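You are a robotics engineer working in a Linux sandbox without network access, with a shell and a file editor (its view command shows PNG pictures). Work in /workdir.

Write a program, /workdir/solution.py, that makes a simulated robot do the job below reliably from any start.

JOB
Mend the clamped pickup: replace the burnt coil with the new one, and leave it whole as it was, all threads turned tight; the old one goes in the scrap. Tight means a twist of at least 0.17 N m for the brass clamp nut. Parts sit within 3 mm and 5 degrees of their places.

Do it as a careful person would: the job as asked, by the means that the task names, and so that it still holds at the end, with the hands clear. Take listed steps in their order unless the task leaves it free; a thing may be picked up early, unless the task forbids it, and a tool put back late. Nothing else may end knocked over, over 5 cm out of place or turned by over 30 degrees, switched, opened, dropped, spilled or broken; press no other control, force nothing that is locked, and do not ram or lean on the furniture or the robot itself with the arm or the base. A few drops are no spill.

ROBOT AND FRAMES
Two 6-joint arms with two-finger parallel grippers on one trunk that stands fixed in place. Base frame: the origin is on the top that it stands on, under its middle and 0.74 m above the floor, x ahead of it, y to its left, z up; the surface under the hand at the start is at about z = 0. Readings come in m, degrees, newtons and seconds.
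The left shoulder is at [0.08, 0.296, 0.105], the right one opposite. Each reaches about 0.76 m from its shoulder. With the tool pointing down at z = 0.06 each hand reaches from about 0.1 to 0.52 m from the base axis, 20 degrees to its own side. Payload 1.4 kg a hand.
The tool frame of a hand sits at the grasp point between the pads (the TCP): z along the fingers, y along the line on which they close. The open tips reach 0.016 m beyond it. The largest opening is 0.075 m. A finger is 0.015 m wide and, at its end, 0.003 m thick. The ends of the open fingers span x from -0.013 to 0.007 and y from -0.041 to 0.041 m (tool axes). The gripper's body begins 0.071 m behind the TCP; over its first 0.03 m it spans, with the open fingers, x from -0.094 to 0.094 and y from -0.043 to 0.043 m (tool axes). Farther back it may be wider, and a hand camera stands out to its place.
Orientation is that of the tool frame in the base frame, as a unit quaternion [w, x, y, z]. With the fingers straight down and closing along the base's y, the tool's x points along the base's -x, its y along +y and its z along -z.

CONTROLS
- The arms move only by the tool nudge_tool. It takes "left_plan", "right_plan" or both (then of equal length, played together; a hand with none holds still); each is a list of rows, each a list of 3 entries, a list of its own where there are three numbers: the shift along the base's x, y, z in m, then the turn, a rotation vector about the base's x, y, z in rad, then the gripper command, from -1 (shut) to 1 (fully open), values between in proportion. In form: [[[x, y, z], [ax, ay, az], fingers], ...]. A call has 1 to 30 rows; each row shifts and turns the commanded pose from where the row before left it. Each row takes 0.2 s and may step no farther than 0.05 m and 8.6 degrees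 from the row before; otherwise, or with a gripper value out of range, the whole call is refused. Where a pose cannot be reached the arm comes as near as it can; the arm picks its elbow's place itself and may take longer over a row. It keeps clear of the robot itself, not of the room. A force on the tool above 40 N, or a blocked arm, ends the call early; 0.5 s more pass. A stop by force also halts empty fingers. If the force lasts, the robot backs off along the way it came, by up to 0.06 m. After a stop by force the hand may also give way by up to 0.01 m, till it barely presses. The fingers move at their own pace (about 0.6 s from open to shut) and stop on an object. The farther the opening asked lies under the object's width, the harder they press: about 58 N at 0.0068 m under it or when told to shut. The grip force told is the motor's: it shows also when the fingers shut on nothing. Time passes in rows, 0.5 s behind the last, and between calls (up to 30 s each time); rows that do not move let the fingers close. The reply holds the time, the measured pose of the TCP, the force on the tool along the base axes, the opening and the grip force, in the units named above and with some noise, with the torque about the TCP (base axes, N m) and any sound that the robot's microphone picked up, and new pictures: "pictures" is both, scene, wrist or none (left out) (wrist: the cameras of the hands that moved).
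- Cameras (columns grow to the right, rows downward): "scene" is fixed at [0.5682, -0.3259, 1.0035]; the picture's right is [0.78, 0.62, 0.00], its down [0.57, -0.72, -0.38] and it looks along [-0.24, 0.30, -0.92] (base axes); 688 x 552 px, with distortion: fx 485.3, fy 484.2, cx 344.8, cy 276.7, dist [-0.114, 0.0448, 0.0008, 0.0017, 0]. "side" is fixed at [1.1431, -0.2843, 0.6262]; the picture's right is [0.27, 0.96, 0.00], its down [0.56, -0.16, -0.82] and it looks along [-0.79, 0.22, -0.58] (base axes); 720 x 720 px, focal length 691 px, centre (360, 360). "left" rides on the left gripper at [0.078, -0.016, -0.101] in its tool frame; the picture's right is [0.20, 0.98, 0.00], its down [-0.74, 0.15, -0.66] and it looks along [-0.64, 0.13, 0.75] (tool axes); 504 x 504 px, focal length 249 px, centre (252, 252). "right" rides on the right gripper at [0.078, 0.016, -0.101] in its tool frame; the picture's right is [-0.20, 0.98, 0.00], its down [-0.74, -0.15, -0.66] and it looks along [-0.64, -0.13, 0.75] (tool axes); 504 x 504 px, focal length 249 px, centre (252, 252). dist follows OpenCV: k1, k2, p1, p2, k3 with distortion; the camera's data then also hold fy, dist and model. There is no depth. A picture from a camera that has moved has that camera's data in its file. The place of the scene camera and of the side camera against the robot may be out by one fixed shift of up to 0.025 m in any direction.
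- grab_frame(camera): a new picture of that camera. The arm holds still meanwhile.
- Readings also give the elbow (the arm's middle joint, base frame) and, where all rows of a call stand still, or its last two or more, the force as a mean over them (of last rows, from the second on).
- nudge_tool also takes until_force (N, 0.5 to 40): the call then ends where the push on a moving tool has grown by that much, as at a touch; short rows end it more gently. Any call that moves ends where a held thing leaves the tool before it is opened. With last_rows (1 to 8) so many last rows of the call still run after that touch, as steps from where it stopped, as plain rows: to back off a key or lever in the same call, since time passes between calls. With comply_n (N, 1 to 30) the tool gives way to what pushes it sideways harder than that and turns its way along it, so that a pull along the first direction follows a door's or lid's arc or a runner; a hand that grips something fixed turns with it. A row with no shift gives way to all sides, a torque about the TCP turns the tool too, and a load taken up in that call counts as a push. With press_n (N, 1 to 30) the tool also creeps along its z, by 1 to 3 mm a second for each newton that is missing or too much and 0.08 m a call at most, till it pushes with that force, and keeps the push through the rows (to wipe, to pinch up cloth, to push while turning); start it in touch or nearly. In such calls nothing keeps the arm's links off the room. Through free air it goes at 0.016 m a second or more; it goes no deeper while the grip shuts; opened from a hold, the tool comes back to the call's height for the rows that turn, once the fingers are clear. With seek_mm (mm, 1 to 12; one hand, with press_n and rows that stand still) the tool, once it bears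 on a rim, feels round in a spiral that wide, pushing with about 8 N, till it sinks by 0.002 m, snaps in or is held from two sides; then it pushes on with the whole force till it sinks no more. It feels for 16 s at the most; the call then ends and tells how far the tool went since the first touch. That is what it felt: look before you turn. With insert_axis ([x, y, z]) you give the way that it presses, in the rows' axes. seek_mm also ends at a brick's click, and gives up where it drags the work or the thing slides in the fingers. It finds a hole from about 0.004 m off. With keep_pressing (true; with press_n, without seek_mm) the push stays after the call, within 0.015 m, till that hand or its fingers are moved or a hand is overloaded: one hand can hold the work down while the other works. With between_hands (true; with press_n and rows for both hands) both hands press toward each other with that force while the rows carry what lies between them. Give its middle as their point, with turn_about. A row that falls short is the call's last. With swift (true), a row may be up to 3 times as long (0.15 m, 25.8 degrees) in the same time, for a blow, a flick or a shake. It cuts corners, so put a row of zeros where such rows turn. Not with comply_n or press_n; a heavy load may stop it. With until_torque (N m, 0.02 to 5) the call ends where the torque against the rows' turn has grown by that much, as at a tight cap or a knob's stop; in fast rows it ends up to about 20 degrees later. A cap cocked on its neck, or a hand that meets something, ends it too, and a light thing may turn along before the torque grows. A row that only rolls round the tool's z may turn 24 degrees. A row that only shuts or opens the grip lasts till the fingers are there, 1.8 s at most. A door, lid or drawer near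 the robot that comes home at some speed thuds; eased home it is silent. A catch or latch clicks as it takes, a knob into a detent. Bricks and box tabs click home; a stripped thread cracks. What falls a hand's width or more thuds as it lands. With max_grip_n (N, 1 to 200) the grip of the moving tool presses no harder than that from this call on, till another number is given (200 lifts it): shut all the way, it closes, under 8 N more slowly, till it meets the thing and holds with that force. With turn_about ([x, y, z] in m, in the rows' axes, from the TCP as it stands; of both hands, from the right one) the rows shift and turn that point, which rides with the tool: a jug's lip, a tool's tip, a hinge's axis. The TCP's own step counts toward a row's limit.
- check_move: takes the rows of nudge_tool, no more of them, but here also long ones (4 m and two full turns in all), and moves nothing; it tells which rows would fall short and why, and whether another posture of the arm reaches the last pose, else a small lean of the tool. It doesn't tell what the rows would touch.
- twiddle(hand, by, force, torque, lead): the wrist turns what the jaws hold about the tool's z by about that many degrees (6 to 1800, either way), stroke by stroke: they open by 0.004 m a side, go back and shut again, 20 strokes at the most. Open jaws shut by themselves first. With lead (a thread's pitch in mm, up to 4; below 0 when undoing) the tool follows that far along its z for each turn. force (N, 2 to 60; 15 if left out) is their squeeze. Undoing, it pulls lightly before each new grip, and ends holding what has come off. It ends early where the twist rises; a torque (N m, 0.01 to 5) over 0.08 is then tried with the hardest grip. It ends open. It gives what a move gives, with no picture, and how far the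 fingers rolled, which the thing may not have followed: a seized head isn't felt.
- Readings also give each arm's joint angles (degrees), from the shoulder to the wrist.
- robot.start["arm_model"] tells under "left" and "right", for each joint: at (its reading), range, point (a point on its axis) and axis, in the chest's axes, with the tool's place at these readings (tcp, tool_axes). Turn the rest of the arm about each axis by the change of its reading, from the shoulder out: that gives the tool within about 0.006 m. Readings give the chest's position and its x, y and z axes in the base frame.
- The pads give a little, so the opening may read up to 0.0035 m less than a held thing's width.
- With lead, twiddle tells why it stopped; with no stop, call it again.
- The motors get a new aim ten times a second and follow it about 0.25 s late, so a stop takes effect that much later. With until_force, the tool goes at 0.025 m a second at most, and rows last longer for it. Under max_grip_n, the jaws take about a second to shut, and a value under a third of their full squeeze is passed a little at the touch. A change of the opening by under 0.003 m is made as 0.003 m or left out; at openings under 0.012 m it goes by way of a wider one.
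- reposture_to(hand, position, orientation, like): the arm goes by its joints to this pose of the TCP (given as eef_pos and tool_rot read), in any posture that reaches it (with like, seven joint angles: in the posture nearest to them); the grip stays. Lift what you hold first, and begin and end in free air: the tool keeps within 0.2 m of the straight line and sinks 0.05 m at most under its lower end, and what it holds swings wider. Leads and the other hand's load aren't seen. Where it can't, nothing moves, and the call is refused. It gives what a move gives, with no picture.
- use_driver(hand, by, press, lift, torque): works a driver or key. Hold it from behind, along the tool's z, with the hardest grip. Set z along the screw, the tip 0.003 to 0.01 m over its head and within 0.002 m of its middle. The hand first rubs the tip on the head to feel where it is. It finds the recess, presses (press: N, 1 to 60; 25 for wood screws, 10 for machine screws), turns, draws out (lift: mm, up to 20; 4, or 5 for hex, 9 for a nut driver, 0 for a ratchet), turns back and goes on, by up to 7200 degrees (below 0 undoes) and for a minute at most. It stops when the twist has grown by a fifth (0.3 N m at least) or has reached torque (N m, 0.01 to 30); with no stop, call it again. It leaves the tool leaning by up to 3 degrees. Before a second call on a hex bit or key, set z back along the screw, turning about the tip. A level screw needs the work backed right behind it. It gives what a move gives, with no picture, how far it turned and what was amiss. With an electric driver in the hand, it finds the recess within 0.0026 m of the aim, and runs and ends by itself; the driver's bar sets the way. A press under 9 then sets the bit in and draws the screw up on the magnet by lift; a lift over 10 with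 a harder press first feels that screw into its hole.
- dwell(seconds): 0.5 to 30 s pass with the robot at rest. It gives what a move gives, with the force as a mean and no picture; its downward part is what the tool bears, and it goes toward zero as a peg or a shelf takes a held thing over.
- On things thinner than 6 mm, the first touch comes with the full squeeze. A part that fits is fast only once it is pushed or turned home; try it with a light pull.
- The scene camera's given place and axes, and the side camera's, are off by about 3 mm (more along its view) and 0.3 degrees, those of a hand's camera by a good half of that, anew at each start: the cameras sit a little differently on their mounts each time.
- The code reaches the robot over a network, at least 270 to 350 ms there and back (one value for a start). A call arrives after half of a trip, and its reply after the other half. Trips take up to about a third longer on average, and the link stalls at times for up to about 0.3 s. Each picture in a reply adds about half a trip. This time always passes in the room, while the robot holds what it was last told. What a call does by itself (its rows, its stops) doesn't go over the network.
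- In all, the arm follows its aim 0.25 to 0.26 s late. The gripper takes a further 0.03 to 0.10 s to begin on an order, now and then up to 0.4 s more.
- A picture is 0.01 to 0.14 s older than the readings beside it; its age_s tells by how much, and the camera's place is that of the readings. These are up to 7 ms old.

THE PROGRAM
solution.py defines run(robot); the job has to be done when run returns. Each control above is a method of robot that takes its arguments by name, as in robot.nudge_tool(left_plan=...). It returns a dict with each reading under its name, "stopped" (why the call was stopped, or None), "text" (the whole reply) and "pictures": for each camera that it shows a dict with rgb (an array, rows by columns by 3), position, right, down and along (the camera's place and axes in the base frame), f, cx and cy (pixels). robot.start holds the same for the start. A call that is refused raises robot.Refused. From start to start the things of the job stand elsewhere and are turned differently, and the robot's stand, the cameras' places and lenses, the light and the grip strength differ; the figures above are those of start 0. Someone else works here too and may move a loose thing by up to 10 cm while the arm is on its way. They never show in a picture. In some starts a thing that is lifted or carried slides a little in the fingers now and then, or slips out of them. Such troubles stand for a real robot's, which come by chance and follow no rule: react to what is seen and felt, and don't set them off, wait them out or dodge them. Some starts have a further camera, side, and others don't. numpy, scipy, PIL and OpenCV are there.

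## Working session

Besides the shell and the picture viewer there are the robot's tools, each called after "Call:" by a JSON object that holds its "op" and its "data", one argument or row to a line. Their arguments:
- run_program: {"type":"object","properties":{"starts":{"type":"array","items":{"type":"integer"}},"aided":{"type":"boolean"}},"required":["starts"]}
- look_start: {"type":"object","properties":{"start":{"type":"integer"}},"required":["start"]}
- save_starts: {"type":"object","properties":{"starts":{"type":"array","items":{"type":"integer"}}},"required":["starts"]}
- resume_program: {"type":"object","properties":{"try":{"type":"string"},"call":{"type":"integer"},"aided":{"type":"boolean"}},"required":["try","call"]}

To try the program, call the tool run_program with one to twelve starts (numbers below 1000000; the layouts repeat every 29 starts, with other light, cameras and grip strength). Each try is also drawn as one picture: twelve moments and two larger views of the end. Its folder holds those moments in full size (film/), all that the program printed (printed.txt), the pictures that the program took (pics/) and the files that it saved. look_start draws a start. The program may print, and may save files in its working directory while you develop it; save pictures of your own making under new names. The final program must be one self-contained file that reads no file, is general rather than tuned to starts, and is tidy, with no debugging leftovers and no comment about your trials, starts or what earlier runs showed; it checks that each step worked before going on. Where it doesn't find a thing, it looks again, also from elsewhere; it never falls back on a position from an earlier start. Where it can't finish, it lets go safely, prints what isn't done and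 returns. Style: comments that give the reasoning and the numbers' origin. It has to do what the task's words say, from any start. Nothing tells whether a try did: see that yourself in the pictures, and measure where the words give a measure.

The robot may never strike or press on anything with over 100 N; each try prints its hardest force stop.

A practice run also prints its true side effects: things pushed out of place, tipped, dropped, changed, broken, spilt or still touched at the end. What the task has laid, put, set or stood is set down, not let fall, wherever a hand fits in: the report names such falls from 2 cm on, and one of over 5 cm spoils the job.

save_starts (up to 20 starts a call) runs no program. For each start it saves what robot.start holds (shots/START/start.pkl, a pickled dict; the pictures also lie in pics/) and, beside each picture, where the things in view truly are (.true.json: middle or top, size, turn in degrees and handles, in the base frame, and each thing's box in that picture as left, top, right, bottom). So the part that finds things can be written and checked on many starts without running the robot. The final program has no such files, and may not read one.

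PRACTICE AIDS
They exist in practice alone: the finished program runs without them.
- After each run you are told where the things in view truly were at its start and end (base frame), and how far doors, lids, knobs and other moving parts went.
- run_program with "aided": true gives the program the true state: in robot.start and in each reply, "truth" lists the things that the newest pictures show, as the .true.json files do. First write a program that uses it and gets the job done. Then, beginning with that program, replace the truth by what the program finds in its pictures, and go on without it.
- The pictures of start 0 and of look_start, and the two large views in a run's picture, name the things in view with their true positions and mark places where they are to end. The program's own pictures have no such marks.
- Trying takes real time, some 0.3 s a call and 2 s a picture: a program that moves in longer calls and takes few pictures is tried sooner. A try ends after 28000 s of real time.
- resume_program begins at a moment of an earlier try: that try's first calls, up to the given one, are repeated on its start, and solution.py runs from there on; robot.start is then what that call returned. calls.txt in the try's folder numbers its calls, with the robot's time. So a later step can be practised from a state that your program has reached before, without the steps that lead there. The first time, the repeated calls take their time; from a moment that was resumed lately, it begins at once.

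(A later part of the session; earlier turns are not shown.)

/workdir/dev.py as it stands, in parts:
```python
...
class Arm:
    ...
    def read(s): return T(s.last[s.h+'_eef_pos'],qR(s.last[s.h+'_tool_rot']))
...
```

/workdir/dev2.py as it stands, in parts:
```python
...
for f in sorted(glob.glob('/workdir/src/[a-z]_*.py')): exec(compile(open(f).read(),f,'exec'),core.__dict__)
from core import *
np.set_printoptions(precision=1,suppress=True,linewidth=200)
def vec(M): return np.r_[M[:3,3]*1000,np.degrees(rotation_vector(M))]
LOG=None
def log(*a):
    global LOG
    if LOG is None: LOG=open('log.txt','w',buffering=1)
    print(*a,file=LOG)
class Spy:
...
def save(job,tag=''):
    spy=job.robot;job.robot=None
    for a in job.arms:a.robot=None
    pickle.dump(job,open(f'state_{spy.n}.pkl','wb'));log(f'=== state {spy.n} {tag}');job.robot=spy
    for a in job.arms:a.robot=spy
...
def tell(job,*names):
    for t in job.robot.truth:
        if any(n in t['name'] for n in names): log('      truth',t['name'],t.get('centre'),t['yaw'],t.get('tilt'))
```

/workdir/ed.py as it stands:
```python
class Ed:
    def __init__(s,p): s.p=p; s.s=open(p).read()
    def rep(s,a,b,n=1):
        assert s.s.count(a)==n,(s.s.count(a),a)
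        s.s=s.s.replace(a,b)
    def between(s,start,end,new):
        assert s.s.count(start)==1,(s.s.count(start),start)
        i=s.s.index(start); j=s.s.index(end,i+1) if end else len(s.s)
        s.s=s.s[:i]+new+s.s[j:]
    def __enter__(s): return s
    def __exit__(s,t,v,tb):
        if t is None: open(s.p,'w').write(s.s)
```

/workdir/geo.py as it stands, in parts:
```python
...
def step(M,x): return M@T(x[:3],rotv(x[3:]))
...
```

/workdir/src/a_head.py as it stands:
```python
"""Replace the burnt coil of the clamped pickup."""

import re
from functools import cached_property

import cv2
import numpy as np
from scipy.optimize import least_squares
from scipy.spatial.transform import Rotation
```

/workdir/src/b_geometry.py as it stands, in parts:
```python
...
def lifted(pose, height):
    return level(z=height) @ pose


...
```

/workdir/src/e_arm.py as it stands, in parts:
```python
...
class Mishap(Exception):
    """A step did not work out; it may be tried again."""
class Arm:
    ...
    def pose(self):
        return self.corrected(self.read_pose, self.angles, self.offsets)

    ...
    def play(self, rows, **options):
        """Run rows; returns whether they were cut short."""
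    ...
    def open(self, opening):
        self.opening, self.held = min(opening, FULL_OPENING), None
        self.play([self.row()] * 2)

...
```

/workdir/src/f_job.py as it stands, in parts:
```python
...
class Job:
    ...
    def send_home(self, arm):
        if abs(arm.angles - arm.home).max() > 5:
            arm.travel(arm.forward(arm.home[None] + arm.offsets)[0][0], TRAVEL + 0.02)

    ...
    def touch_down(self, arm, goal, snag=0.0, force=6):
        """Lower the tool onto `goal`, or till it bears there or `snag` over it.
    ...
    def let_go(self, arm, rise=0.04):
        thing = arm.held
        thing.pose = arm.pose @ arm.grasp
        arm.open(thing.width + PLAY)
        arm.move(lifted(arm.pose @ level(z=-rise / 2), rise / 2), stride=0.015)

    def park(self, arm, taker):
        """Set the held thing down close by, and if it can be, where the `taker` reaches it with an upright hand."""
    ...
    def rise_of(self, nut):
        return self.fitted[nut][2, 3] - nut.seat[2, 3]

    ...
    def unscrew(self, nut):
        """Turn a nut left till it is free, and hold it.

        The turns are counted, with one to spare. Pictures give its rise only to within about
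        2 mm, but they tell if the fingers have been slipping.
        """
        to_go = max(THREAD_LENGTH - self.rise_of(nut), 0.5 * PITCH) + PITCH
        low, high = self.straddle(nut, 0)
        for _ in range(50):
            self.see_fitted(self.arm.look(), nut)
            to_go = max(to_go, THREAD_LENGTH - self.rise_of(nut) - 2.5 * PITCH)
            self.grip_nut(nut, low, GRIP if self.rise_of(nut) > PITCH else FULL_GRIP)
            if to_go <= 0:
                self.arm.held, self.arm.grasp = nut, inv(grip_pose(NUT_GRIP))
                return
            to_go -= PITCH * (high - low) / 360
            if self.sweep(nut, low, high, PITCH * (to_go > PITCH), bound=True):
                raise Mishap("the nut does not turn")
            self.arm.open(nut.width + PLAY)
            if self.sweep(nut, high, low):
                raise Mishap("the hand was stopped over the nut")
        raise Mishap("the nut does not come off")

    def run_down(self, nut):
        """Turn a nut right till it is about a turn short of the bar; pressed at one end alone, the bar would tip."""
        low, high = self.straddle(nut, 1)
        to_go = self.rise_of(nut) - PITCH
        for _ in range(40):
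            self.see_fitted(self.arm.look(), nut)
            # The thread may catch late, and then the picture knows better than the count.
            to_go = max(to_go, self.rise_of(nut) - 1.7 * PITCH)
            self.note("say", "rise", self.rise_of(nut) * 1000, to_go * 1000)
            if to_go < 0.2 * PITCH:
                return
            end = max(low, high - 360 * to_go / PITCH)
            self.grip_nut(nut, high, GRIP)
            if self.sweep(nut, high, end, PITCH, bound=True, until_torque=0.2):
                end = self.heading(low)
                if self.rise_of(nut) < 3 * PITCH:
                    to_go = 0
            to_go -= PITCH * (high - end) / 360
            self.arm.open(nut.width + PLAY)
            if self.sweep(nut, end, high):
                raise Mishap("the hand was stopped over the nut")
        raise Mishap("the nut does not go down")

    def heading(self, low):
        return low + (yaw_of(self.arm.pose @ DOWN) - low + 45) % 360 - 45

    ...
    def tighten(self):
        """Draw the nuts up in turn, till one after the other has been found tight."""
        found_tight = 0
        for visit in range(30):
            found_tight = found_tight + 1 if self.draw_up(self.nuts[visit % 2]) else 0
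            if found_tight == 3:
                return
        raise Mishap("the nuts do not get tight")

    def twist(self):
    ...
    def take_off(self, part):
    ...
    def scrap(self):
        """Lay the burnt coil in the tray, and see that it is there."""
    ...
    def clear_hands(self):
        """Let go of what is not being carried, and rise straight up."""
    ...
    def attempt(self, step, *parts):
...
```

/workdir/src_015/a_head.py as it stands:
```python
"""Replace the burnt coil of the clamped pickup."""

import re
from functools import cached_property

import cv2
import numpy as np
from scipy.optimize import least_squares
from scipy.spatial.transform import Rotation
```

```bash
cd /workdir; python - <<'EOF'
from ed import Ed
with Ed('src/a_head.py') as e:
    e.rep("import re\n","import re\nfrom contextlib import suppress\n")
with Ed('src/f_job.py') as e:
    e.rep('''        to_go = self.rise_of(nut) - PITCH
        for _ in range(40):''','''        to_go, jams = self.rise_of(nut) - PITCH, 0
        for _ in range(50):''')
    e.rep('''                end = self.heading(low)
''','''                end, jams = self.heading(low), jams + 1
''')
    e.rep('''                raise Mishap("the hand was stopped over the nut")
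        raise Mishap("the nut does not go down")''','''                raise Mishap("the hand was stopped over the nut")
            if jams > 4:
                break
        self.take_off(nut)  # a nut that binds is started afresh, not forced
        raise Mishap("the nut does not run down its thread")''')
    e.rep("for visit in range(30):","for visit in range(50):")
    e.rep('''            if found_tight == 3:
                return
        raise Mishap("the nuts do not get tight")''','''            if found_tight == 3:
                break
        if found_tight < 3 or max(map(self.rise_of, self.nuts)) > 3.5 * PITCH:
            raise Mishap("the nuts are not tight on the bar")''')
    e.s+='''
    def withdraw(self):
        """Empty the hands gently and take them back to where they started."""
        for arm in self.arms:
            with suppress(Mishap, self.robot.Refused):
                self.clear_hands()
                if arm.held:
                    self.park(arm, arm)
            with suppress(Mishap, self.robot.Refused):
                if arm.held:  # there is no better place for it than straight below
                    self.touch_down(arm, lifted(arm.pose, -(arm.pose @ arm.grasp)[2, 3]))
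                    self.let_go(arm)
                self.send_home(arm)


def run(robot):
    job = Job(robot)
    steps = job.steps()
    try:
        while steps:
            job.attempt(*steps[0][1:])
            steps.pop(0)
        print("The pickup is mended, and the burnt coil is in the scrap.")
    except Exception as trouble:  # whatever it was, the hands must not stay where they are
        print(f"Stopped: {trouble}. Not done: {', '.join(step[0] for step in steps)}.")
    job.withdraw()
'''
EOF
cat >> dev2.py <<'EOF'
def full(robot,job=None,first=0,last=99):
    job=job or Job(Spy(robot))
    try:
        for k,(name,step,*parts) in enumerate(job.steps()):
            if first<=k<=last: job.step=k;job.attempt(step,*parts);tell(job,'jig',*[p.name.split()[-1] for p in parts]);save(job,f'{k} {name}')
        print('done')
    except Exception as e:
        import traceback;log(traceback.format_exc());print('FAILED',name,repr(e))
    job.withdraw()
def inject(seed,p=0.4):
    """Practice only: let held parts fall at random moments."""
    rng=np.random.default_rng(seed);play=Arm.play;done=set()
    def f(arm,rows,**o):
        who=sys._getframe(2).f_code.co_name;job=f.job;key=(getattr(job,'step',0),)
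        if arm.held and who=='travel' and key not in done and rng.random()<p:
            done.add(key);k=int(rng.integers(1,len(rows)+1));play(arm,rows[:k],**o);log(f'DROP {arm.held.name} from',(arm.pose@arm.grasp)[:3,3]*1000)
            arm.opening=arm.held.width+0.008;play(arm,[arm.row()]*3);arm.opening=0;name=arm.held.name.split()[-1]
            try: return play(arm,[arm.row()]*4)
            finally: arm.robot.grab_frame(camera='scene');tell(job,name,'jig')
        return play(arm,rows,**o)
    Arm.play=f;return f
EOF
python - <<'EOF'
import re
s=open('/workdir/dev2.py').read()
s=s.replace("from core import *\n","from core import *\ndel run\n")
s=s.replace("t.get('centre'),t['yaw'],t.get('tilt'))","t.get('centre'),t['yaw'],t.get('tilt'),t.get('size'))")
open('/workdir/dev2.py','w').write(s)
EOF
cat > solution.py <<'EOF'
import sys;sys.path.insert(0,'/workdir')
from dev2 import *
def run(robot):
    job=Job(Spy(robot));inject(int(os.getcwd().split('start')[-1]),0.8).job=job
    full(robot,job)
EOF
python -c "import dev2"; cat t4.py | head -30
```

```text
from lib import *
import pickle,time,sys,json
from lay2 import truth
from mont import mont
jig=Thing('potting jig',JIG,bright);coil=Thing('new coil',COIL,orange);tray=Thing('scrap tray',TRAY,red_plastic)
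FULL=JIG+placed(COVER,level(z=.025))+placed(BAR,level(z=.043))+placed(NUT,level(.062,0,.053))+placed(NUT,level(-.062,0,.053))
cam=sys.argv[1]
for s in range(40):
    st=pickle.load(open(f'shots/{s}/start.pkl','rb'));T=truth(s)
    if 'scrap tray' not in T: T['scrap tray']=dict(centre=T['scrap']['top'],yaw=T['scrap']['yaw'])
    if cam not in st['pictures']: continue
    p=st['pictures'][cam];v=View(p,camera_pose(p));out=f'{s:2d}';t0=time.time()
    for th,sh in((jig,FULL),(coil,COIL),(tray,TRAY)):
        R=[]
        for pose,m in patches(v,th,(0,-.6),(.95,.6),2):
            M,sc=locate(v,sh,pose,spread(8,1,.5,5));R.append((m,sc,norm(M[:2,3]-T[th.name]['centre'][:2])*1000,wrapped(yaw_of(M)-T[th.name]['yaw'],180)))
        out+=' | '+' '.join(f'{m:.2f} {sc:.2f}'+(f' ({d:2.0f},{y:2.0f})' if d<45 else ' x') for m,sc,d,y in R)
    print(out,f'{time.time()-t0:.1f}')
```

Call:
{"op": "run_program", "data": {
  "starts": [3,7,12,25],
  "aided": true
}}

```text
start 3: the program ran to its end; ended at 868 s after 387 calls; force stops 0; side effects: none; picture: runs/018_start3/film.png
truly, at the start (base frame, m): potting jig middle [0.266, 0.361, 0.033], turned -109.0 degrees; magnet plate middle [0.266, 0.361, 0.028], turned -109.0 degrees; new coil middle [0.223, 0.071, 0.016], turned -89.0 degrees; cream pickup cover middle [0.266, 0.361, 0.034], turned -109.0 degrees; blue clamp bar middle [0.266, 0.361, 0.048], turned -109.0 degrees; brass clamp nut middle [0.286, 0.42, 0.059], turned -109.0 degrees; brass clamp nut middle [0.247, 0.302, 0.059], turned -109.0 degrees; scrap top [0.344, -0.291, 0.004], turned -108.0 degrees; scrap tray middle [0.344, -0.291, 0.013], turned -108.0 degrees; coil board middle [0.305, -0.043, 0.005], turned -88.0 degrees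; pickup leaflet middle [0.646, 0.078, 0.133], turned -86.0 degrees; blue cloth middle [0.366, 0.643, 0.019], its own corners [[0.316, 0.63, 0.001], [0.378, 0.555, 0.001], [0.385, 0.576, 0.063], [0.406, 0.781, 0.001]], 24% lying open
truly, at the end (base frame, m): potting jig middle [0.266, 0.361, 0.033], turned -108.0 degrees; magnet plate middle [0.267, 0.361, 0.028], turned -108.0 degrees; new coil middle [0.223, 0.071, 0.016], turned -89.0 degrees; cream pickup cover middle [0.314, 0.354, 0.019], turned -108.0 degrees; blue clamp bar middle [0.198, 0.388, 0.005], turned -100.0 degrees; brass clamp nut middle [0.314, 0.491, 0.006], turned 110.0 degrees; brass clamp nut middle [0.176, 0.069, 0.012], turned -106.0 degrees; burnt coil middle [0.361, 0.34, 0.007], turned -110.0 degrees; scrap top [0.344, -0.291, 0.004], turned -108.0 degrees; scrap tray middle [0.344, -0.291, 0.013], turned -108.0 degrees; coil board middle [0.305, -0.043, 0.005], turned -88.0 degrees; pickup leaflet middle [0.646, 0.078, 0.133], turned -86.0 degrees; blue cloth middle [0.366, 0.643, 0.019], its own corners [[0.316, 0.63, 0.001], [0.378, 0.555, 0.001], [0.385, 0.576, 0.063], [0.406, 0.781, 0.001]], 24% lying open
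Trying again: the clamp nut slipped out of the fingers.
Trying again: the clamp nut is not where it was.
Trying again: the clamp nut is not where it was.
Trying again: the clamp bar slipped out of the fingers.
Trying again: the cover slipped out of the fingers.
Trying again: the fingers missed the burnt coil.
Trying again: the fingers missed the burnt coil.
Trying again: the fingers missed the burnt coil.
Trying again: the fingers missed the burnt coil.
Trying again: the fingers missed the burnt coil.
FAILED taking off the burnt coil Mishap('the fingers missed the burnt coil')

start 7: the program ran to its end; ended at 768 s after 348 calls; force stops 0; side effects: pk burnt was dropped, not set down; picture: runs/018_start7/film.png
truly, at the start (base frame, m): potting jig middle [0.199, -0.118, 0.033], turned 41.0 degrees; magnet plate middle [0.199, -0.118, 0.028], turned 41.0 degrees; new coil middle [0.333, -0.003, 0.007], turned 120.0 degrees; cream pickup cover middle [0.199, -0.118, 0.034], turned 41.0 degrees; blue clamp bar middle [0.199, -0.118, 0.048], turned 41.0 degrees; brass clamp nut middle [0.152, -0.158, 0.059], turned 41.0 degrees; brass clamp nut middle [0.246, -0.078, 0.059], turned 41.0 degrees; scrap top [0.8, 0.07, 0.004], turned 3.0 degrees; pickup leaflet middle [0.404, 0.333, 0.133], turned -7.0 degrees; coil board middle [0.54, -0.001, 0.005], turned 8.0 degrees
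truly, at the end (base frame, m): potting jig middle [0.199, -0.118, 0.033], turned 41.0 degrees; magnet plate middle [0.199, -0.117, 0.028], turned 40.0 degrees; new coil middle [0.333, -0.003, 0.007], turned 120.0 degrees; cream pickup cover middle [0.278, -0.202, 0.009], turned 31.0 degrees; blue clamp bar middle [0.163, -0.029, 0.005], turned 41.0 degrees; brass clamp nut middle [0.188, -0.221, 0.006], turned -128.0 degrees; brass clamp nut middle [0.284, -0.013, 0.006], turned -132.0 degrees; burnt coil middle [0.267, -0.142, 0.007], turned 60.0 degrees; scrap top [0.8, 0.07, 0.004], turned 3.0 degrees; pickup leaflet middle [0.404, 0.333, 0.133], turned -7.0 degrees; coil board middle [0.54, -0.001, 0.005], turned 8.0 degrees
Trying again: the clamp nut slipped out of the fingers.
Trying again: the clamp nut slipped out of the fingers.
Trying again: the clamp nut is not where it was.
Trying again: the clamp bar slipped out of the fingers.
Trying again: the burnt coil slipped out of the fingers.
Trying again: the fingers missed the burnt coil.
Trying again: the fingers missed the burnt coil.
Trying again: the fingers missed the burnt coil.
Trying again: the fingers missed the burnt coil.
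FAILED taking off the burnt coil Mishap('the fingers missed the burnt coil')

start 12: the program ran to its end; ended at 1165 s after 568 calls; force stops 0; side effects: none; picture: runs/018_start12/film.png
truly, at the start (base frame, m): potting jig middle [0.313, 0.27, 0.033], turned -112.0 degrees; magnet plate middle [0.313, 0.27, 0.028], turned -112.0 degrees; new coil middle [0.29, 0.109, 0.013], turned 15.0 degrees; cream pickup cover middle [0.313, 0.27, 0.034], turned -112.0 degrees; blue clamp bar middle [0.313, 0.27, 0.048], turned -112.0 degrees; brass clamp nut middle [0.336, 0.328, 0.059], turned -112.0 degrees; brass clamp nut middle [0.29, 0.213, 0.059], turned -112.0 degrees; scrap top [0.417, -0.264, 0.004], turned -89.0 degrees; scrap tray middle [0.417, -0.264, 0.013], turned -89.0 degrees; pickup leaflet middle [0.62, 0.077, 0.133], turned -97.0 degrees; coil board middle [0.295, -0.03, 0.005], turned -90.0 degrees; blue cloth middle [0.366, 0.643, 0.019], its own corners [[0.316, 0.63, 0.001], [0.378, 0.555, 0.001], [0.385, 0.576, 0.063], [0.406, 0.781, 0.001]], 24% lying open
truly, at the end (base frame, m): potting jig middle [0.314, 0.27, 0.033], turned -112.0 degrees; magnet plate middle [0.315, 0.27, 0.028], turned -112.0 degrees; new coil middle [0.315, 0.27, 0.032], turned 69.0 degrees; cream pickup cover middle [0.312, 0.26, 0.047], turned -112.0 degrees; blue clamp bar middle [0.26, 0.298, 0.005], turned -104.0 degrees; brass clamp nut middle [0.378, 0.391, 0.006], turned 93.0 degrees; brass clamp nut middle [0.244, 0.154, 0.006], turned 130.0 degrees; burnt coil middle [0.277, 0.413, 0.007], turned -108.0 degrees; scrap top [0.417, -0.264, 0.004], turned -89.0 degrees; scrap tray middle [0.417, -0.264, 0.013], turned -89.0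 degrees; coil board middle [0.295, -0.03, 0.005], turned -90.0 degrees; pickup leaflet middle [0.62, 0.077, 0.133], turned -97.0 degrees; blue cloth middle [0.366, 0.643, 0.019], its own corners [[0.316, 0.63, 0.001], [0.378, 0.555, 0.001], [0.385, 0.576, 0.063], [0.406, 0.781, 0.001]], 24% lying open
Trying again: the clamp nut slipped out of the fingers.
Trying again: the clamp nut slipped out of the fingers.
Trying again: the clamp nut is not where it was.
Trying again: the clamp bar slipped out of the fingers.
Trying again: the cover slipped out of the fingers.
Trying again: the cover is not where it was.
Trying again: the burnt coil slipped out of the fingers.
Trying again: the cover slipped out of the fingers.
Trying again: the clamp bar is not where it was.
Trying again: the clamp bar slipped out of the fingers.
Trying again: the fingers missed the clamp bar.
Trying again: the fingers missed the clamp bar.
Trying again: the fingers missed the clamp bar.
FAILED fitting the clamp bar Mishap('the fingers missed the clamp bar')

start 25: the program ran to its end; ended at 992 s after 544 calls; force stops 0; side effects: none; picture: runs/018_start25/film.png
truly, at the start (base frame, m): potting jig middle [0.238, 0.297, 0.033], turned -124.0 degrees; magnet plate middle [0.238, 0.297, 0.028], turned -124.0 degrees; new coil middle [0.271, -0.211, 0.016], turned 102.0 degrees; cream pickup cover middle [0.238, 0.297, 0.034], turned -124.0 degrees; blue clamp bar middle [0.238, 0.297, 0.048], turned -124.0 degrees; brass clamp nut middle [0.272, 0.348, 0.059], turned -124.0 degrees; brass clamp nut middle [0.203, 0.245, 0.059], turned -124.0 degrees; scrap top [0.354, -0.369, 0.004], turned -55.0 degrees; scrap tray middle [0.354, -0.369, 0.013], turned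 -55.0 degrees; coil board middle [0.305, -0.11, 0.005], turned -96.0 degrees; blue cloth middle [0.366, 0.543, 0.019], its own corners [[0.316, 0.53, 0.001], [0.378, 0.455, 0.001], [0.385, 0.476, 0.063], [0.406, 0.681, 0.001]], 24% lying open; pickup leaflet middle [0.607, 0.009, 0.133], turned -94.0 degrees; grey t-shirt middle [0.115, 0.556, 0.041], its own corners (two of the hem, then the upper outer ends) [[-0.021, 0.6, 0.002], [0.115, 0.574, 0.001], [0.029, 0.479, 0.003], [0.045, 0.635, 0.001]], the middle of its top edge [0.254, 0.547, 0.009], 13% lying open
truly, at the end (base frame, m): potting jig middle [0.238, 0.296, 0.033], turned -124.0 degrees; magnet plate middle [0.241, 0.3, 0.03], turned -123.0 degrees; new coil middle [0.241, 0.301, 0.034], turned -123.0 degrees; cream pickup cover middle [0.309, 0.222, 0.009], turned -146.0 degrees; blue clamp bar middle [0.177, 0.354, 0.005], turned -129.0 degrees; brass clamp nut middle [0.355, 0.311, 0.006], turned 56.0 degrees; brass clamp nut middle [0.143, 0.195, 0.006], turned 27.0 degrees; burnt coil middle [0.218, 0.148, 0.007], turned -169.0 degrees; scrap top [0.354, -0.369, 0.004], turned -55.0 degrees; scrap tray middle [0.354, -0.369, 0.013], turned -55.0 degrees; coil board middle [0.305, -0.11, 0.005], turned -96.0 degrees; blue cloth middle [0.366, 0.543, 0.019], its own corners [[0.316, 0.53, 0.001], [0.378, 0.455, 0.001], [0.385, 0.476, 0.063], [0.406, 0.681, 0.001]], 24% lying open; pickup leaflet middle [0.607, 0.009, 0.133], turned -94.0 degrees; grey t-shirt middle [0.115, 0.556, 0.041], its own corners (two of the hem, then the upper outer ends) [[-0.021, 0.6, 0.002], [0.115, 0.574, 0.001], [0.029, 0.479, 0.003], [0.045, 0.635, 0.001]], the middle of its top edge [0.254, 0.547, 0.009], 13%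 lying open
Trying again: the clamp nut slipped out of the fingers.
Trying again: the clamp nut slipped out of the fingers.
Trying again: the clamp bar slipped out of the fingers.
Trying again: the cover slipped out of the fingers.
Trying again: the new coil slipped out of the fingers.
Trying again: the fingers missed the new coil.
Trying again: the new coil is not where it was.
Trying again: the cover slipped out of the fingers.
Trying again: the fingers missed the clamp bar.
Trying again: the left hand cannot get at the clamp bar.
Trying again: the left hand cannot get at the clamp bar.
Trying again: the left hand cannot get at the clamp bar.
Trying again: the left hand cannot get at the clamp bar.
FAILED fitting the clamp bar Mishap('the left hand cannot get at the clamp bar')
```

```bash
cd /workdir; ls; wc -l src/*.py; cat solution.py; cat dev2.py
```

```text
__pycache__
ba.py
cal.pkl
col.py
dev.py
dev2.py
ed.py
fing.py
fing2.py
fing3.py
fing4.py
geo.py
kin0.py
lay.py
lay2.py
lg.sh
lib.py
mont.py
ortho.py
pics
runs
seated.pkl
shots
show.py
solution.py
src
src_015
start0
t1.py
t2.py
t3.py
t4.py
t5.py
t6.py
t7.py
tv.py
v
   12 src/a_head.py
  194 src/b_geometry.py
   91 src/c_things.py
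  168 src/d_vision.py
  234 src/e_arm.py
  813 src/f_job.py
 1512 total
import sys;sys.path.insert(0,'/workdir')
from dev2 import *
def run(robot):
    job=Job(Spy(robot));inject(int(os.getcwd().split('start')[-1]),0.8).job=job
    full(robot,job)
"""Development wrapper: logs, overlay pictures and state for resuming."""
import sys,glob,types,pickle,time,os
sys.path.insert(0,'/workdir')
core=types.ModuleType('core');sys.modules['core']=core
for f in sorted(glob.glob('/workdir/src/[a-z]_*.py')): exec(compile(open(f).read(),f,'exec'),core.__dict__)
from core import *
del run
np.set_printoptions(precision=1,suppress=True,linewidth=200)
def vec(M): return np.r_[M[:3,3]*1000,np.degrees(rotation_vector(M))]
LOG=None
def log(*a):
    global LOG
    if LOG is None: LOG=open('log.txt','w',buffering=1)
    print(*a,file=LOG)
class Spy:
    def __init__(s,robot,n=0): s.r=robot;s.start=robot.start;s.n=n;s.truth=[];s.k=0
    def __getattr__(s,name):
        if name=='Refused': return s.r.Refused
        def f(**k):
            r=getattr(s.r,name)(**k);s.n+=1;s.truth=r.get('truth',s.truth);fr=sys._getframe(1);who=[]
            while fr and len(who)<4:
                if fr.f_code.co_name not in('play','move'): who.append(fr.f_code.co_name)
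                fr=fr.f_back
            h=k.get('hand') or ('left' if 'left_plan' in k else 'right')
            if h+'_eef_pos' in r:
                extra=[x for x in r['text'].split('\n') if not x.startswith(('left_','right_','time_s','chest','left joints','right joints'))]
                log(f"[{s.n}] {'<'.join(who[:3])} t={r['time_s']} {h[0]} p={np.array(r[h+'_eef_pos'])*1000} F={r[h+'_contact_force']} M={r[h+'_wrist_torque']} w={r[h+'_gripper_width']} j7={r[h+'_joint angles'][6]}",*extra)
            elif name=='check_move' and 'short' in r['text']: log(f'[{s.n}] check',r['text'][:300])
            return r
        return f
def overlay(view,shape,M,z=2):
    im=cv2.resize(view.image.astype(np.uint8)[...,::-1],None,fx=z,fy=z,interpolation=cv2.INTER_CUBIC)
    P,_=outline_of(shape,M,view.pose[:3,3]);P=moved(M,P);ok=view.clear[view.cells(P)]>0
    for a in (view.pixels(P[ok])+.5)*z-.5: cv2.circle(im,tuple(np.round(a*16).astype(int).tolist()),14,(0,0,255),-1,cv2.LINE_AA,4)
    return im[:760]
def note(job,kind,*a):
    spy=job.robot;os.makedirs('dbg',exist_ok=True)
    if kind=='error': log('      error',np.r_[a[0][:3]*1000,np.degrees(a[0][3:])])
    elif kind=='map':
        (m,b),away,used=a;im=np.zeros(m.shape+(3,),np.uint8);im[m]=(0,160,0);im[b]=(80,40,160);im[~away]//=2;im[used]=255
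        cv2.imwrite(f'dbg/{spy.n:04d}_map.png',cv2.resize(im[::-1,::-1],None,fx=3,fy=3,interpolation=cv2.INTER_NEAREST))
    elif kind=='say': log('     ',*a)
    else:
        thing,view,pose,match=a
        log(f'   [{spy.n}] {kind} {thing.name} {match:.2f} at {pose[:3,3]*1000} yaw {yaw_of(pose):.1f} tilt {tilt_of(pose):.1f}'+(f' rel {vec(inv(job.jig.pose)@pose)}' if kind=='fitted' else ''))
        cv2.imwrite(f'dbg/{spy.n:04d}_{kind}_{thing.name.replace(" ","")}.jpg',overlay(view,job.jig_shape() if thing is job.jig else thing.shape,pose),[1,88])
Job.note=note
View.__getstate__=lambda s:{k:(v.astype(np.uint8) if k=='image' else v) for k,v in s.__dict__.items() if k not in('edge_maps','colours')}
def _set(s,d): s.__dict__.update(d);s.image=s.image.astype(np.float32)
View.__setstate__=_set
def save(job,tag=''):
    spy=job.robot;job.robot=None
    for a in job.arms:a.robot=None
    pickle.dump(job,open(f'state_{spy.n}.pkl','wb'));log(f'=== state {spy.n} {tag}');job.robot=spy
    for a in job.arms:a.robot=spy
def load(robot,run,n):
    job=pickle.load(open(f'/workdir/runs/{run}/state_{n}.pkl','rb'));spy=job.robot=Spy(robot,n)
    for a in job.arms:a.robot=spy
    return job
def tell(job,*names):
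    for t in job.robot.truth:
        if any(n in t['name'] for n in names): log('      truth',t['name'],t.get('centre'),t['yaw'],t.get('tilt'),t.get('size'))
def full(robot,job=None,first=0,last=99):
    job=job or Job(Spy(robot))
    try:
        for k,(name,step,*parts) in enumerate(job.steps()):
            if first<=k<=last: job.step=k;job.attempt(step,*parts);tell(job,'jig',*[p.name.split()[-1] for p in parts]);save(job,f'{k} {name}')
        print('done')
    except Exception as e:
        import traceback;log(traceback.format_exc());print('FAILED',name,repr(e))
    job.withdraw()
def inject(seed,p=0.4):
    """Practice only: let held parts fall at random moments."""
    rng=np.random.default_rng(seed);play=Arm.play;done=set()
    def f(arm,rows,**o):
        who=sys._getframe(2).f_code.co_name;job=f.job;key=(getattr(job,'step',0),)
        if arm.held and who=='travel' and key not in done and rng.random()<p:
            done.add(key);k=int(rng.integers(1,len(rows)+1));play(arm,rows[:k],**o);log(f'DROP {arm.held.name} from',(arm.pose@arm.grasp)[:3,3]*1000)
            arm.opening=arm.held.width+0.008;play(arm,[arm.row()]*3);arm.opening=0;name=arm.held.name.split()[-1]
            try: return play(arm,[arm.row()]*4)
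            finally: arm.robot.grab_frame(camera='scene');tell(job,name,'jig')
        return play(arm,rows,**o)
    Arm.play=f;return f
```

```bash
cd /workdir; cat src/a_head.py src/b_geometry.py src/c_things.py
```

```text
"""Replace the burnt coil of the clamped pickup."""

import re
from contextlib import suppress
from functools import cached_property

import cv2
import numpy as np
from scipy.optimize import least_squares
from scipy.spatial.transform import Rotation


# ---------------------------------------------------------------- frames
# Poses are 4 x 4 matrices, lengths are in metres, and angles are in degrees unless
# they belong to a rotation vector.

inv, norm = np.linalg.inv, np.linalg.norm
UP = np.array([0.0, 0.0, 1.0])


def rotation(vector):
    return Rotation.from_rotvec(vector).as_matrix()


def rotation_vector(matrix):
    return Rotation.from_matrix(matrix[..., :3, :3]).as_rotvec()


def frame(place=(0, 0, 0), axes=None):
    pose = np.eye(4)
    pose[:3, 3] = place
    if axes is not None:
        pose[:3, :3] = axes
    return pose


def level(x=0.0, y=0.0, z=0.0, yaw=0.0):
    return frame((x, y, z), rotation(UP * np.radians(yaw)))


def lifted(pose, height):
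    return level(z=height) @ pose


def moved(pose, points):
    return np.asarray(points) @ pose[:3, :3].T + pose[:3, 3]


def twist(six):
    return frame(six[:3], rotation(six[3:]))


def untwist(pose):
    return np.r_[pose[:3, 3], rotation_vector(pose)]


def yaw_of(pose):
    return np.degrees(np.arctan2(pose[1, 0], pose[0, 0]))


def tilt_of(pose):
    return np.degrees(np.arccos(np.clip(pose[2, 2], -1, 1)))


def wrapped(angle, period=360):
    return (angle + period / 2) % period - period / 2


def spread(across, height, tilt, yaw):
    """Standard deviations of a pose in its own axes, from millimetres and degrees."""
    return np.r_[np.ones(2) * across / 1000, height / 1000, np.radians(np.r_[np.ones(2) * tilt, yaw])]


def steps(reach, step):
    return np.arange(-(reach // step), reach // step + 1) * step


def grid(*axes):
    return np.stack(np.meshgrid(*axes, indexing="ij"), axis=-1)


# ---------------------------------------------------------------- shapes

class Block:
    """An upright prism with a rounded rectangle for its outline; a flat mark if it has no height.

    `edges` names the edges that show well in pictures: (t)op rim, (b)ottom rim, (s)ides.
    """

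    def __init__(self, length, width, corner, bottom, top, x=0.0, y=0.0, fillet=0.0, edges="tb"):
        self.bottom, self.top, self.fillet, self.edges = bottom, top, fillet, edges
        self.centre, self.size = np.array([x, y]), np.array([length, width])
        half = self.size / 2 - corner
        points, normals = [], []
        for quarter, signs in enumerate(((1, 1), (-1, 1), (-1, -1), (1, -1))):
            count = max(3, round(corner / 0.001)) if corner else 0
            for angle in (quarter + (np.arange(count) + 0.5) / max(count, 1)) * np.pi / 2:
                normals.append(np.array([np.cos(angle), np.sin(angle)]))
                points.append(half * signs + corner * normals[-1])
            normal = np.array(((0, 1), (-1, 0), (0, -1), (1, 0))[quarter], float)
            side = 2 * half[quarter % 2]
            count = round(side / 0.002)
            for along in (np.arange(count) + 0.5) / max(count, 1) * side:
                normals.append(normal)
                points.append(half * signs + corner * normal + along * np.array([-normal[1], normal[0]]))
        self.points = np.c_[np.array(points) + self.centre, np.zeros(len(points))]
        self.normals = np.c_[np.array(normals), np.zeros(len(points))]
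        angles = np.arange(16) * np.pi / 8
        around = np.c_[np.cos(angles), np.sin(angles)]
        self.planes = np.r_[np.c_[around, np.zeros(16)], [UP, -UP]]
        self.offsets = np.r_[abs(around) @ half + corner + around @ self.centre, top, -bottom]

    def outline(self, eye):
        """Points on the edges that face the eye, and the edges' directions there."""
        facing = np.sum((eye - self.points) * self.normals, axis=1) > 0
        tangents = np.cross(UP, self.normals)
        points, directions = [np.zeros((0, 3))], [np.zeros((0, 3))]
        if "t" in self.edges:
            # A rounded rim shows where the ray grazes it, or half way round on the near side.
            core = self.points + self.top * UP - self.fillet * (self.normals + UP)
            out = np.where(facing[:, None], self.normals + UP, np.cross(tangents, eye - core))
            points.append(core + self.fillet * out / norm(out, axis=1, keepdims=True))
            directions.append(tangents)
        if "b" in self.edges:
            points.append(self.points[facing] + self.bottom * UP)
            directions.append(-tangents[facing])
        if "s" in self.edges:
            radius, away = self.size[0] / 2, eye[:2] - self.centre
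            heights = np.arange(self.bottom + 0.002, self.top - 0.001, 0.002)
            for sign in (-1, 1) if norm(away) > 2 * radius else ():
                angle = np.arctan2(away[1], away[0]) + sign * np.arccos(radius / norm(away))
                flank = self.centre + radius * np.array([np.cos(angle), np.sin(angle)])
                points.append(np.c_[np.tile(flank, (len(heights), 1)), heights])
                directions.append(np.tile(-sign * UP, (len(heights), 1)))
        return np.vstack(points), np.vstack(directions)

    def hides(self, eye, points, margin):
        """Which of the points lie behind this block, grown by `margin`."""
        if self.top == self.bottom:
            return np.zeros(len(points), bool)
        slope = (points - eye) @ self.planes.T
        reach = (self.offsets + margin - self.planes @ eye) / np.where(slope == 0, 1e-12, slope)
        return np.where(slope < 0, reach, 0).max(axis=1) < np.where(slope >= 0, reach, 1).min(axis=1)

    def headroom(self, points):
        """Height of the points over this block, taken 4 mm too wide."""
        over = (abs(points[..., :2] - self.centre) < self.size / 2 + 0.004).all(axis=-1)
        return np.where(over, points[..., 2] - self.top, np.inf)


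class Wire:
    """A chain of straight edges that hides nothing."""

    def __init__(self, corners):
        pairs = list(zip(corners[:-1], corners[1:]))
        pieces = [np.linspace(a, b, 3 + int(norm(b - a) / 0.002))[1:-1] for a, b in pairs]
        self.points = np.vstack(pieces)
        self.directions = np.vstack([np.tile((b - a) / norm(b - a), (len(piece), 1))
                                     for (a, b), piece in zip(pairs, pieces)])

    def outline(self, eye):
        return self.points, self.directions

    def hides(self, eye, points, margin):
        return np.zeros(len(points), bool)


class Placed:
    """A block set at a pose."""

    def __init__(self, block, pose):
        self.block, self.pose, self.back = block, pose, inv(pose)

    def outline(self, eye):
        points, directions = self.block.outline(moved(self.back, eye))
        return moved(self.pose, points), directions @ self.pose[:3, :3].T

    def hides(self, eye, points, margin):
        return self.block.hides(moved(self.back, eye), moved(self.back, points), margin)

    def headroom(self, points):
        return self.block.headroom(moved(self.back, points))


def placed(shape, pose):
    return [Placed(block, pose) for block in shape]


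def disc(diameter, bottom, top=None, x=0.0, edges="t", fillet=0.0):
    return Block(diameter, diameter, diameter / 2, bottom, bottom if top is None else top, x, 0.0, fillet, edges)


def outline_of(shape, pose, eye, others=()):
    """The edge points of a shape, in its own frame, that neither it nor the other blocks hide."""
    own_eye = moved(inv(pose), eye)
    pieces = [block.outline(own_eye) for block in shape]
    points, directions = (np.vstack(arrays) for arrays in zip(*pieces))
    owner = np.repeat(np.arange(len(shape)), [len(piece[0]) for piece in pieces])
    hidden = np.zeros(len(points), bool)
    for index, block in enumerate(shape):
        hidden |= block.hides(own_eye, points, -0.0005) & (owner != index)
    for block in others:
        hidden |= block.hides(eye, moved(pose, points), 0.0005)
    return points[~hidden], directions[~hidden]


# ---------------------------------------------------------------- the things of the job
# Sizes are those of the parts as the hand cameras show them. Each shape has its origin
# under its middle and its length along x.

STUD_X, STUD_TOP = 0.062, 0.066
PIN_X, PIN_TOP = 0.025, 0.037
BOARD_TOP, TRAY_FLOOR, TRAY_RIM = 0.009, 0.004, 0.025
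PITCH = 0.001  # rise of a nut in one turn
THREAD_LENGTH = 0.006  # a nut that has risen so far is free


# Colours are tests on View.colours, in which the mat is (0, 0, 1).
def mat(red, blue, light):
    return (np.hypot(red, blue) < 0.075) & (light > 0.4) & (light < 1.6)


def board(red, blue, light):
    return (abs(red - 0.5) < 0.17) & (abs(blue - 0.08) < 0.06) & (light > 0.5)


def not_bench(red, blue, light):
    return ~mat(red, blue, light) & ~board(red, blue, light)


def orange(red, blue, light):
    return (red > np.where(light > 1.35, 0.27, 0.45)) & (blue < -0.04 - 0.12 * red) & (blue > -red)


def scorched(red, blue, light):
    return (red > 0.06) & (red < 0.6) & (abs(blue + 0.02) < 0.15) & (light < 0.8)


def cream(red, blue, light):
    return (abs(red - 0.14) < 0.1) & (abs(blue + 0.06) < 0.17) & (light > 1.15)


def blue_paint(red, blue, light):
    return blue - red > 0.15


def brass(red, blue, light):
    return (blue < -0.25) & (red < -blue)


def red_plastic(red, blue, light):
    return (red > 0.68) & (abs(blue) < 0.13)


class Thing:
    """A thing of the job and what is believed about it.

    `seat` is its place in the jig's frame, and `entry` how far over that it first meets
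    the pins, the coil or the studs.
    """

    def __init__(self, name, shape, colour, seat=(0, 0, 0), entry=0.0):
        self.name, self.shape, self.colour = name, shape, colour
        self.seat, self.entry = frame(seat), entry
        self.length, self.width = shape[0].size
        self.height = shape[0].top
        self.round = self.length == self.width
        self.pose = None
        self.grip = None  # the tool's pose in its frame when it was last taken
        self.astray = False  # dropped, or not seen where it was put

    def lies_under(self, pose, margin):
        x, y, _ = abs(moved(inv(self.pose), pose[:3, 3]))
        return x < self.length / 2 + margin and y < self.width / 2 + margin

    def corners(self):
        return grid([-self.length / 2, self.length / 2], [-self.width / 2, self.width / 2],
                    [0, self.height]).reshape(-1, 3)


def pole_marks(height):
    return [disc(0.0047, height, x=0.01 * (index - 2.5)) for index in range(6)]


# The jig's sides mirror the mat, so only its top rim is of use.
JIG = [Block(0.1591, 0.0689, 0, 0, 0.018, fillet=0.001, edges="t"),
       *(disc(0.005, 0.018, STUD_TOP, x, "ts") for x in (-STUD_X, STUD_X))]
MAGNETS = [Block(0.0884, 0.0157, 0, 0.018, 0.025, y=y, edges="t") for y in (-0.0116, 0.0116)]
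PINS = [disc(0.0033, 0.025, PIN_TOP, x, "ts") for x in (-PIN_X, PIN_X)]
COIL = [Block(0.080, 0.0304, 0.0152, 0, 0.0133), *pole_marks(0.0133)]
COVER = [Block(0.0882, 0.038, 0.0062, 0, 0.0178, fillet=0.0003), *pole_marks(0.0178)]
BAR = [Block(0.148, 0.0218, 0.0053, 0.0006, 0.0105, fillet=0.0007),
       *(disc(0.0078, 0.0105, x=x) for x in (-STUD_X, STUD_X))]
NUT = [disc(0.0244, 0.0002, 0.0123, edges="tb", fillet=0.0006), disc(0.006, 0.0123)]
TRAY = [Block(0.150, 0.110, 0.012, 0, TRAY_RIM)]
```

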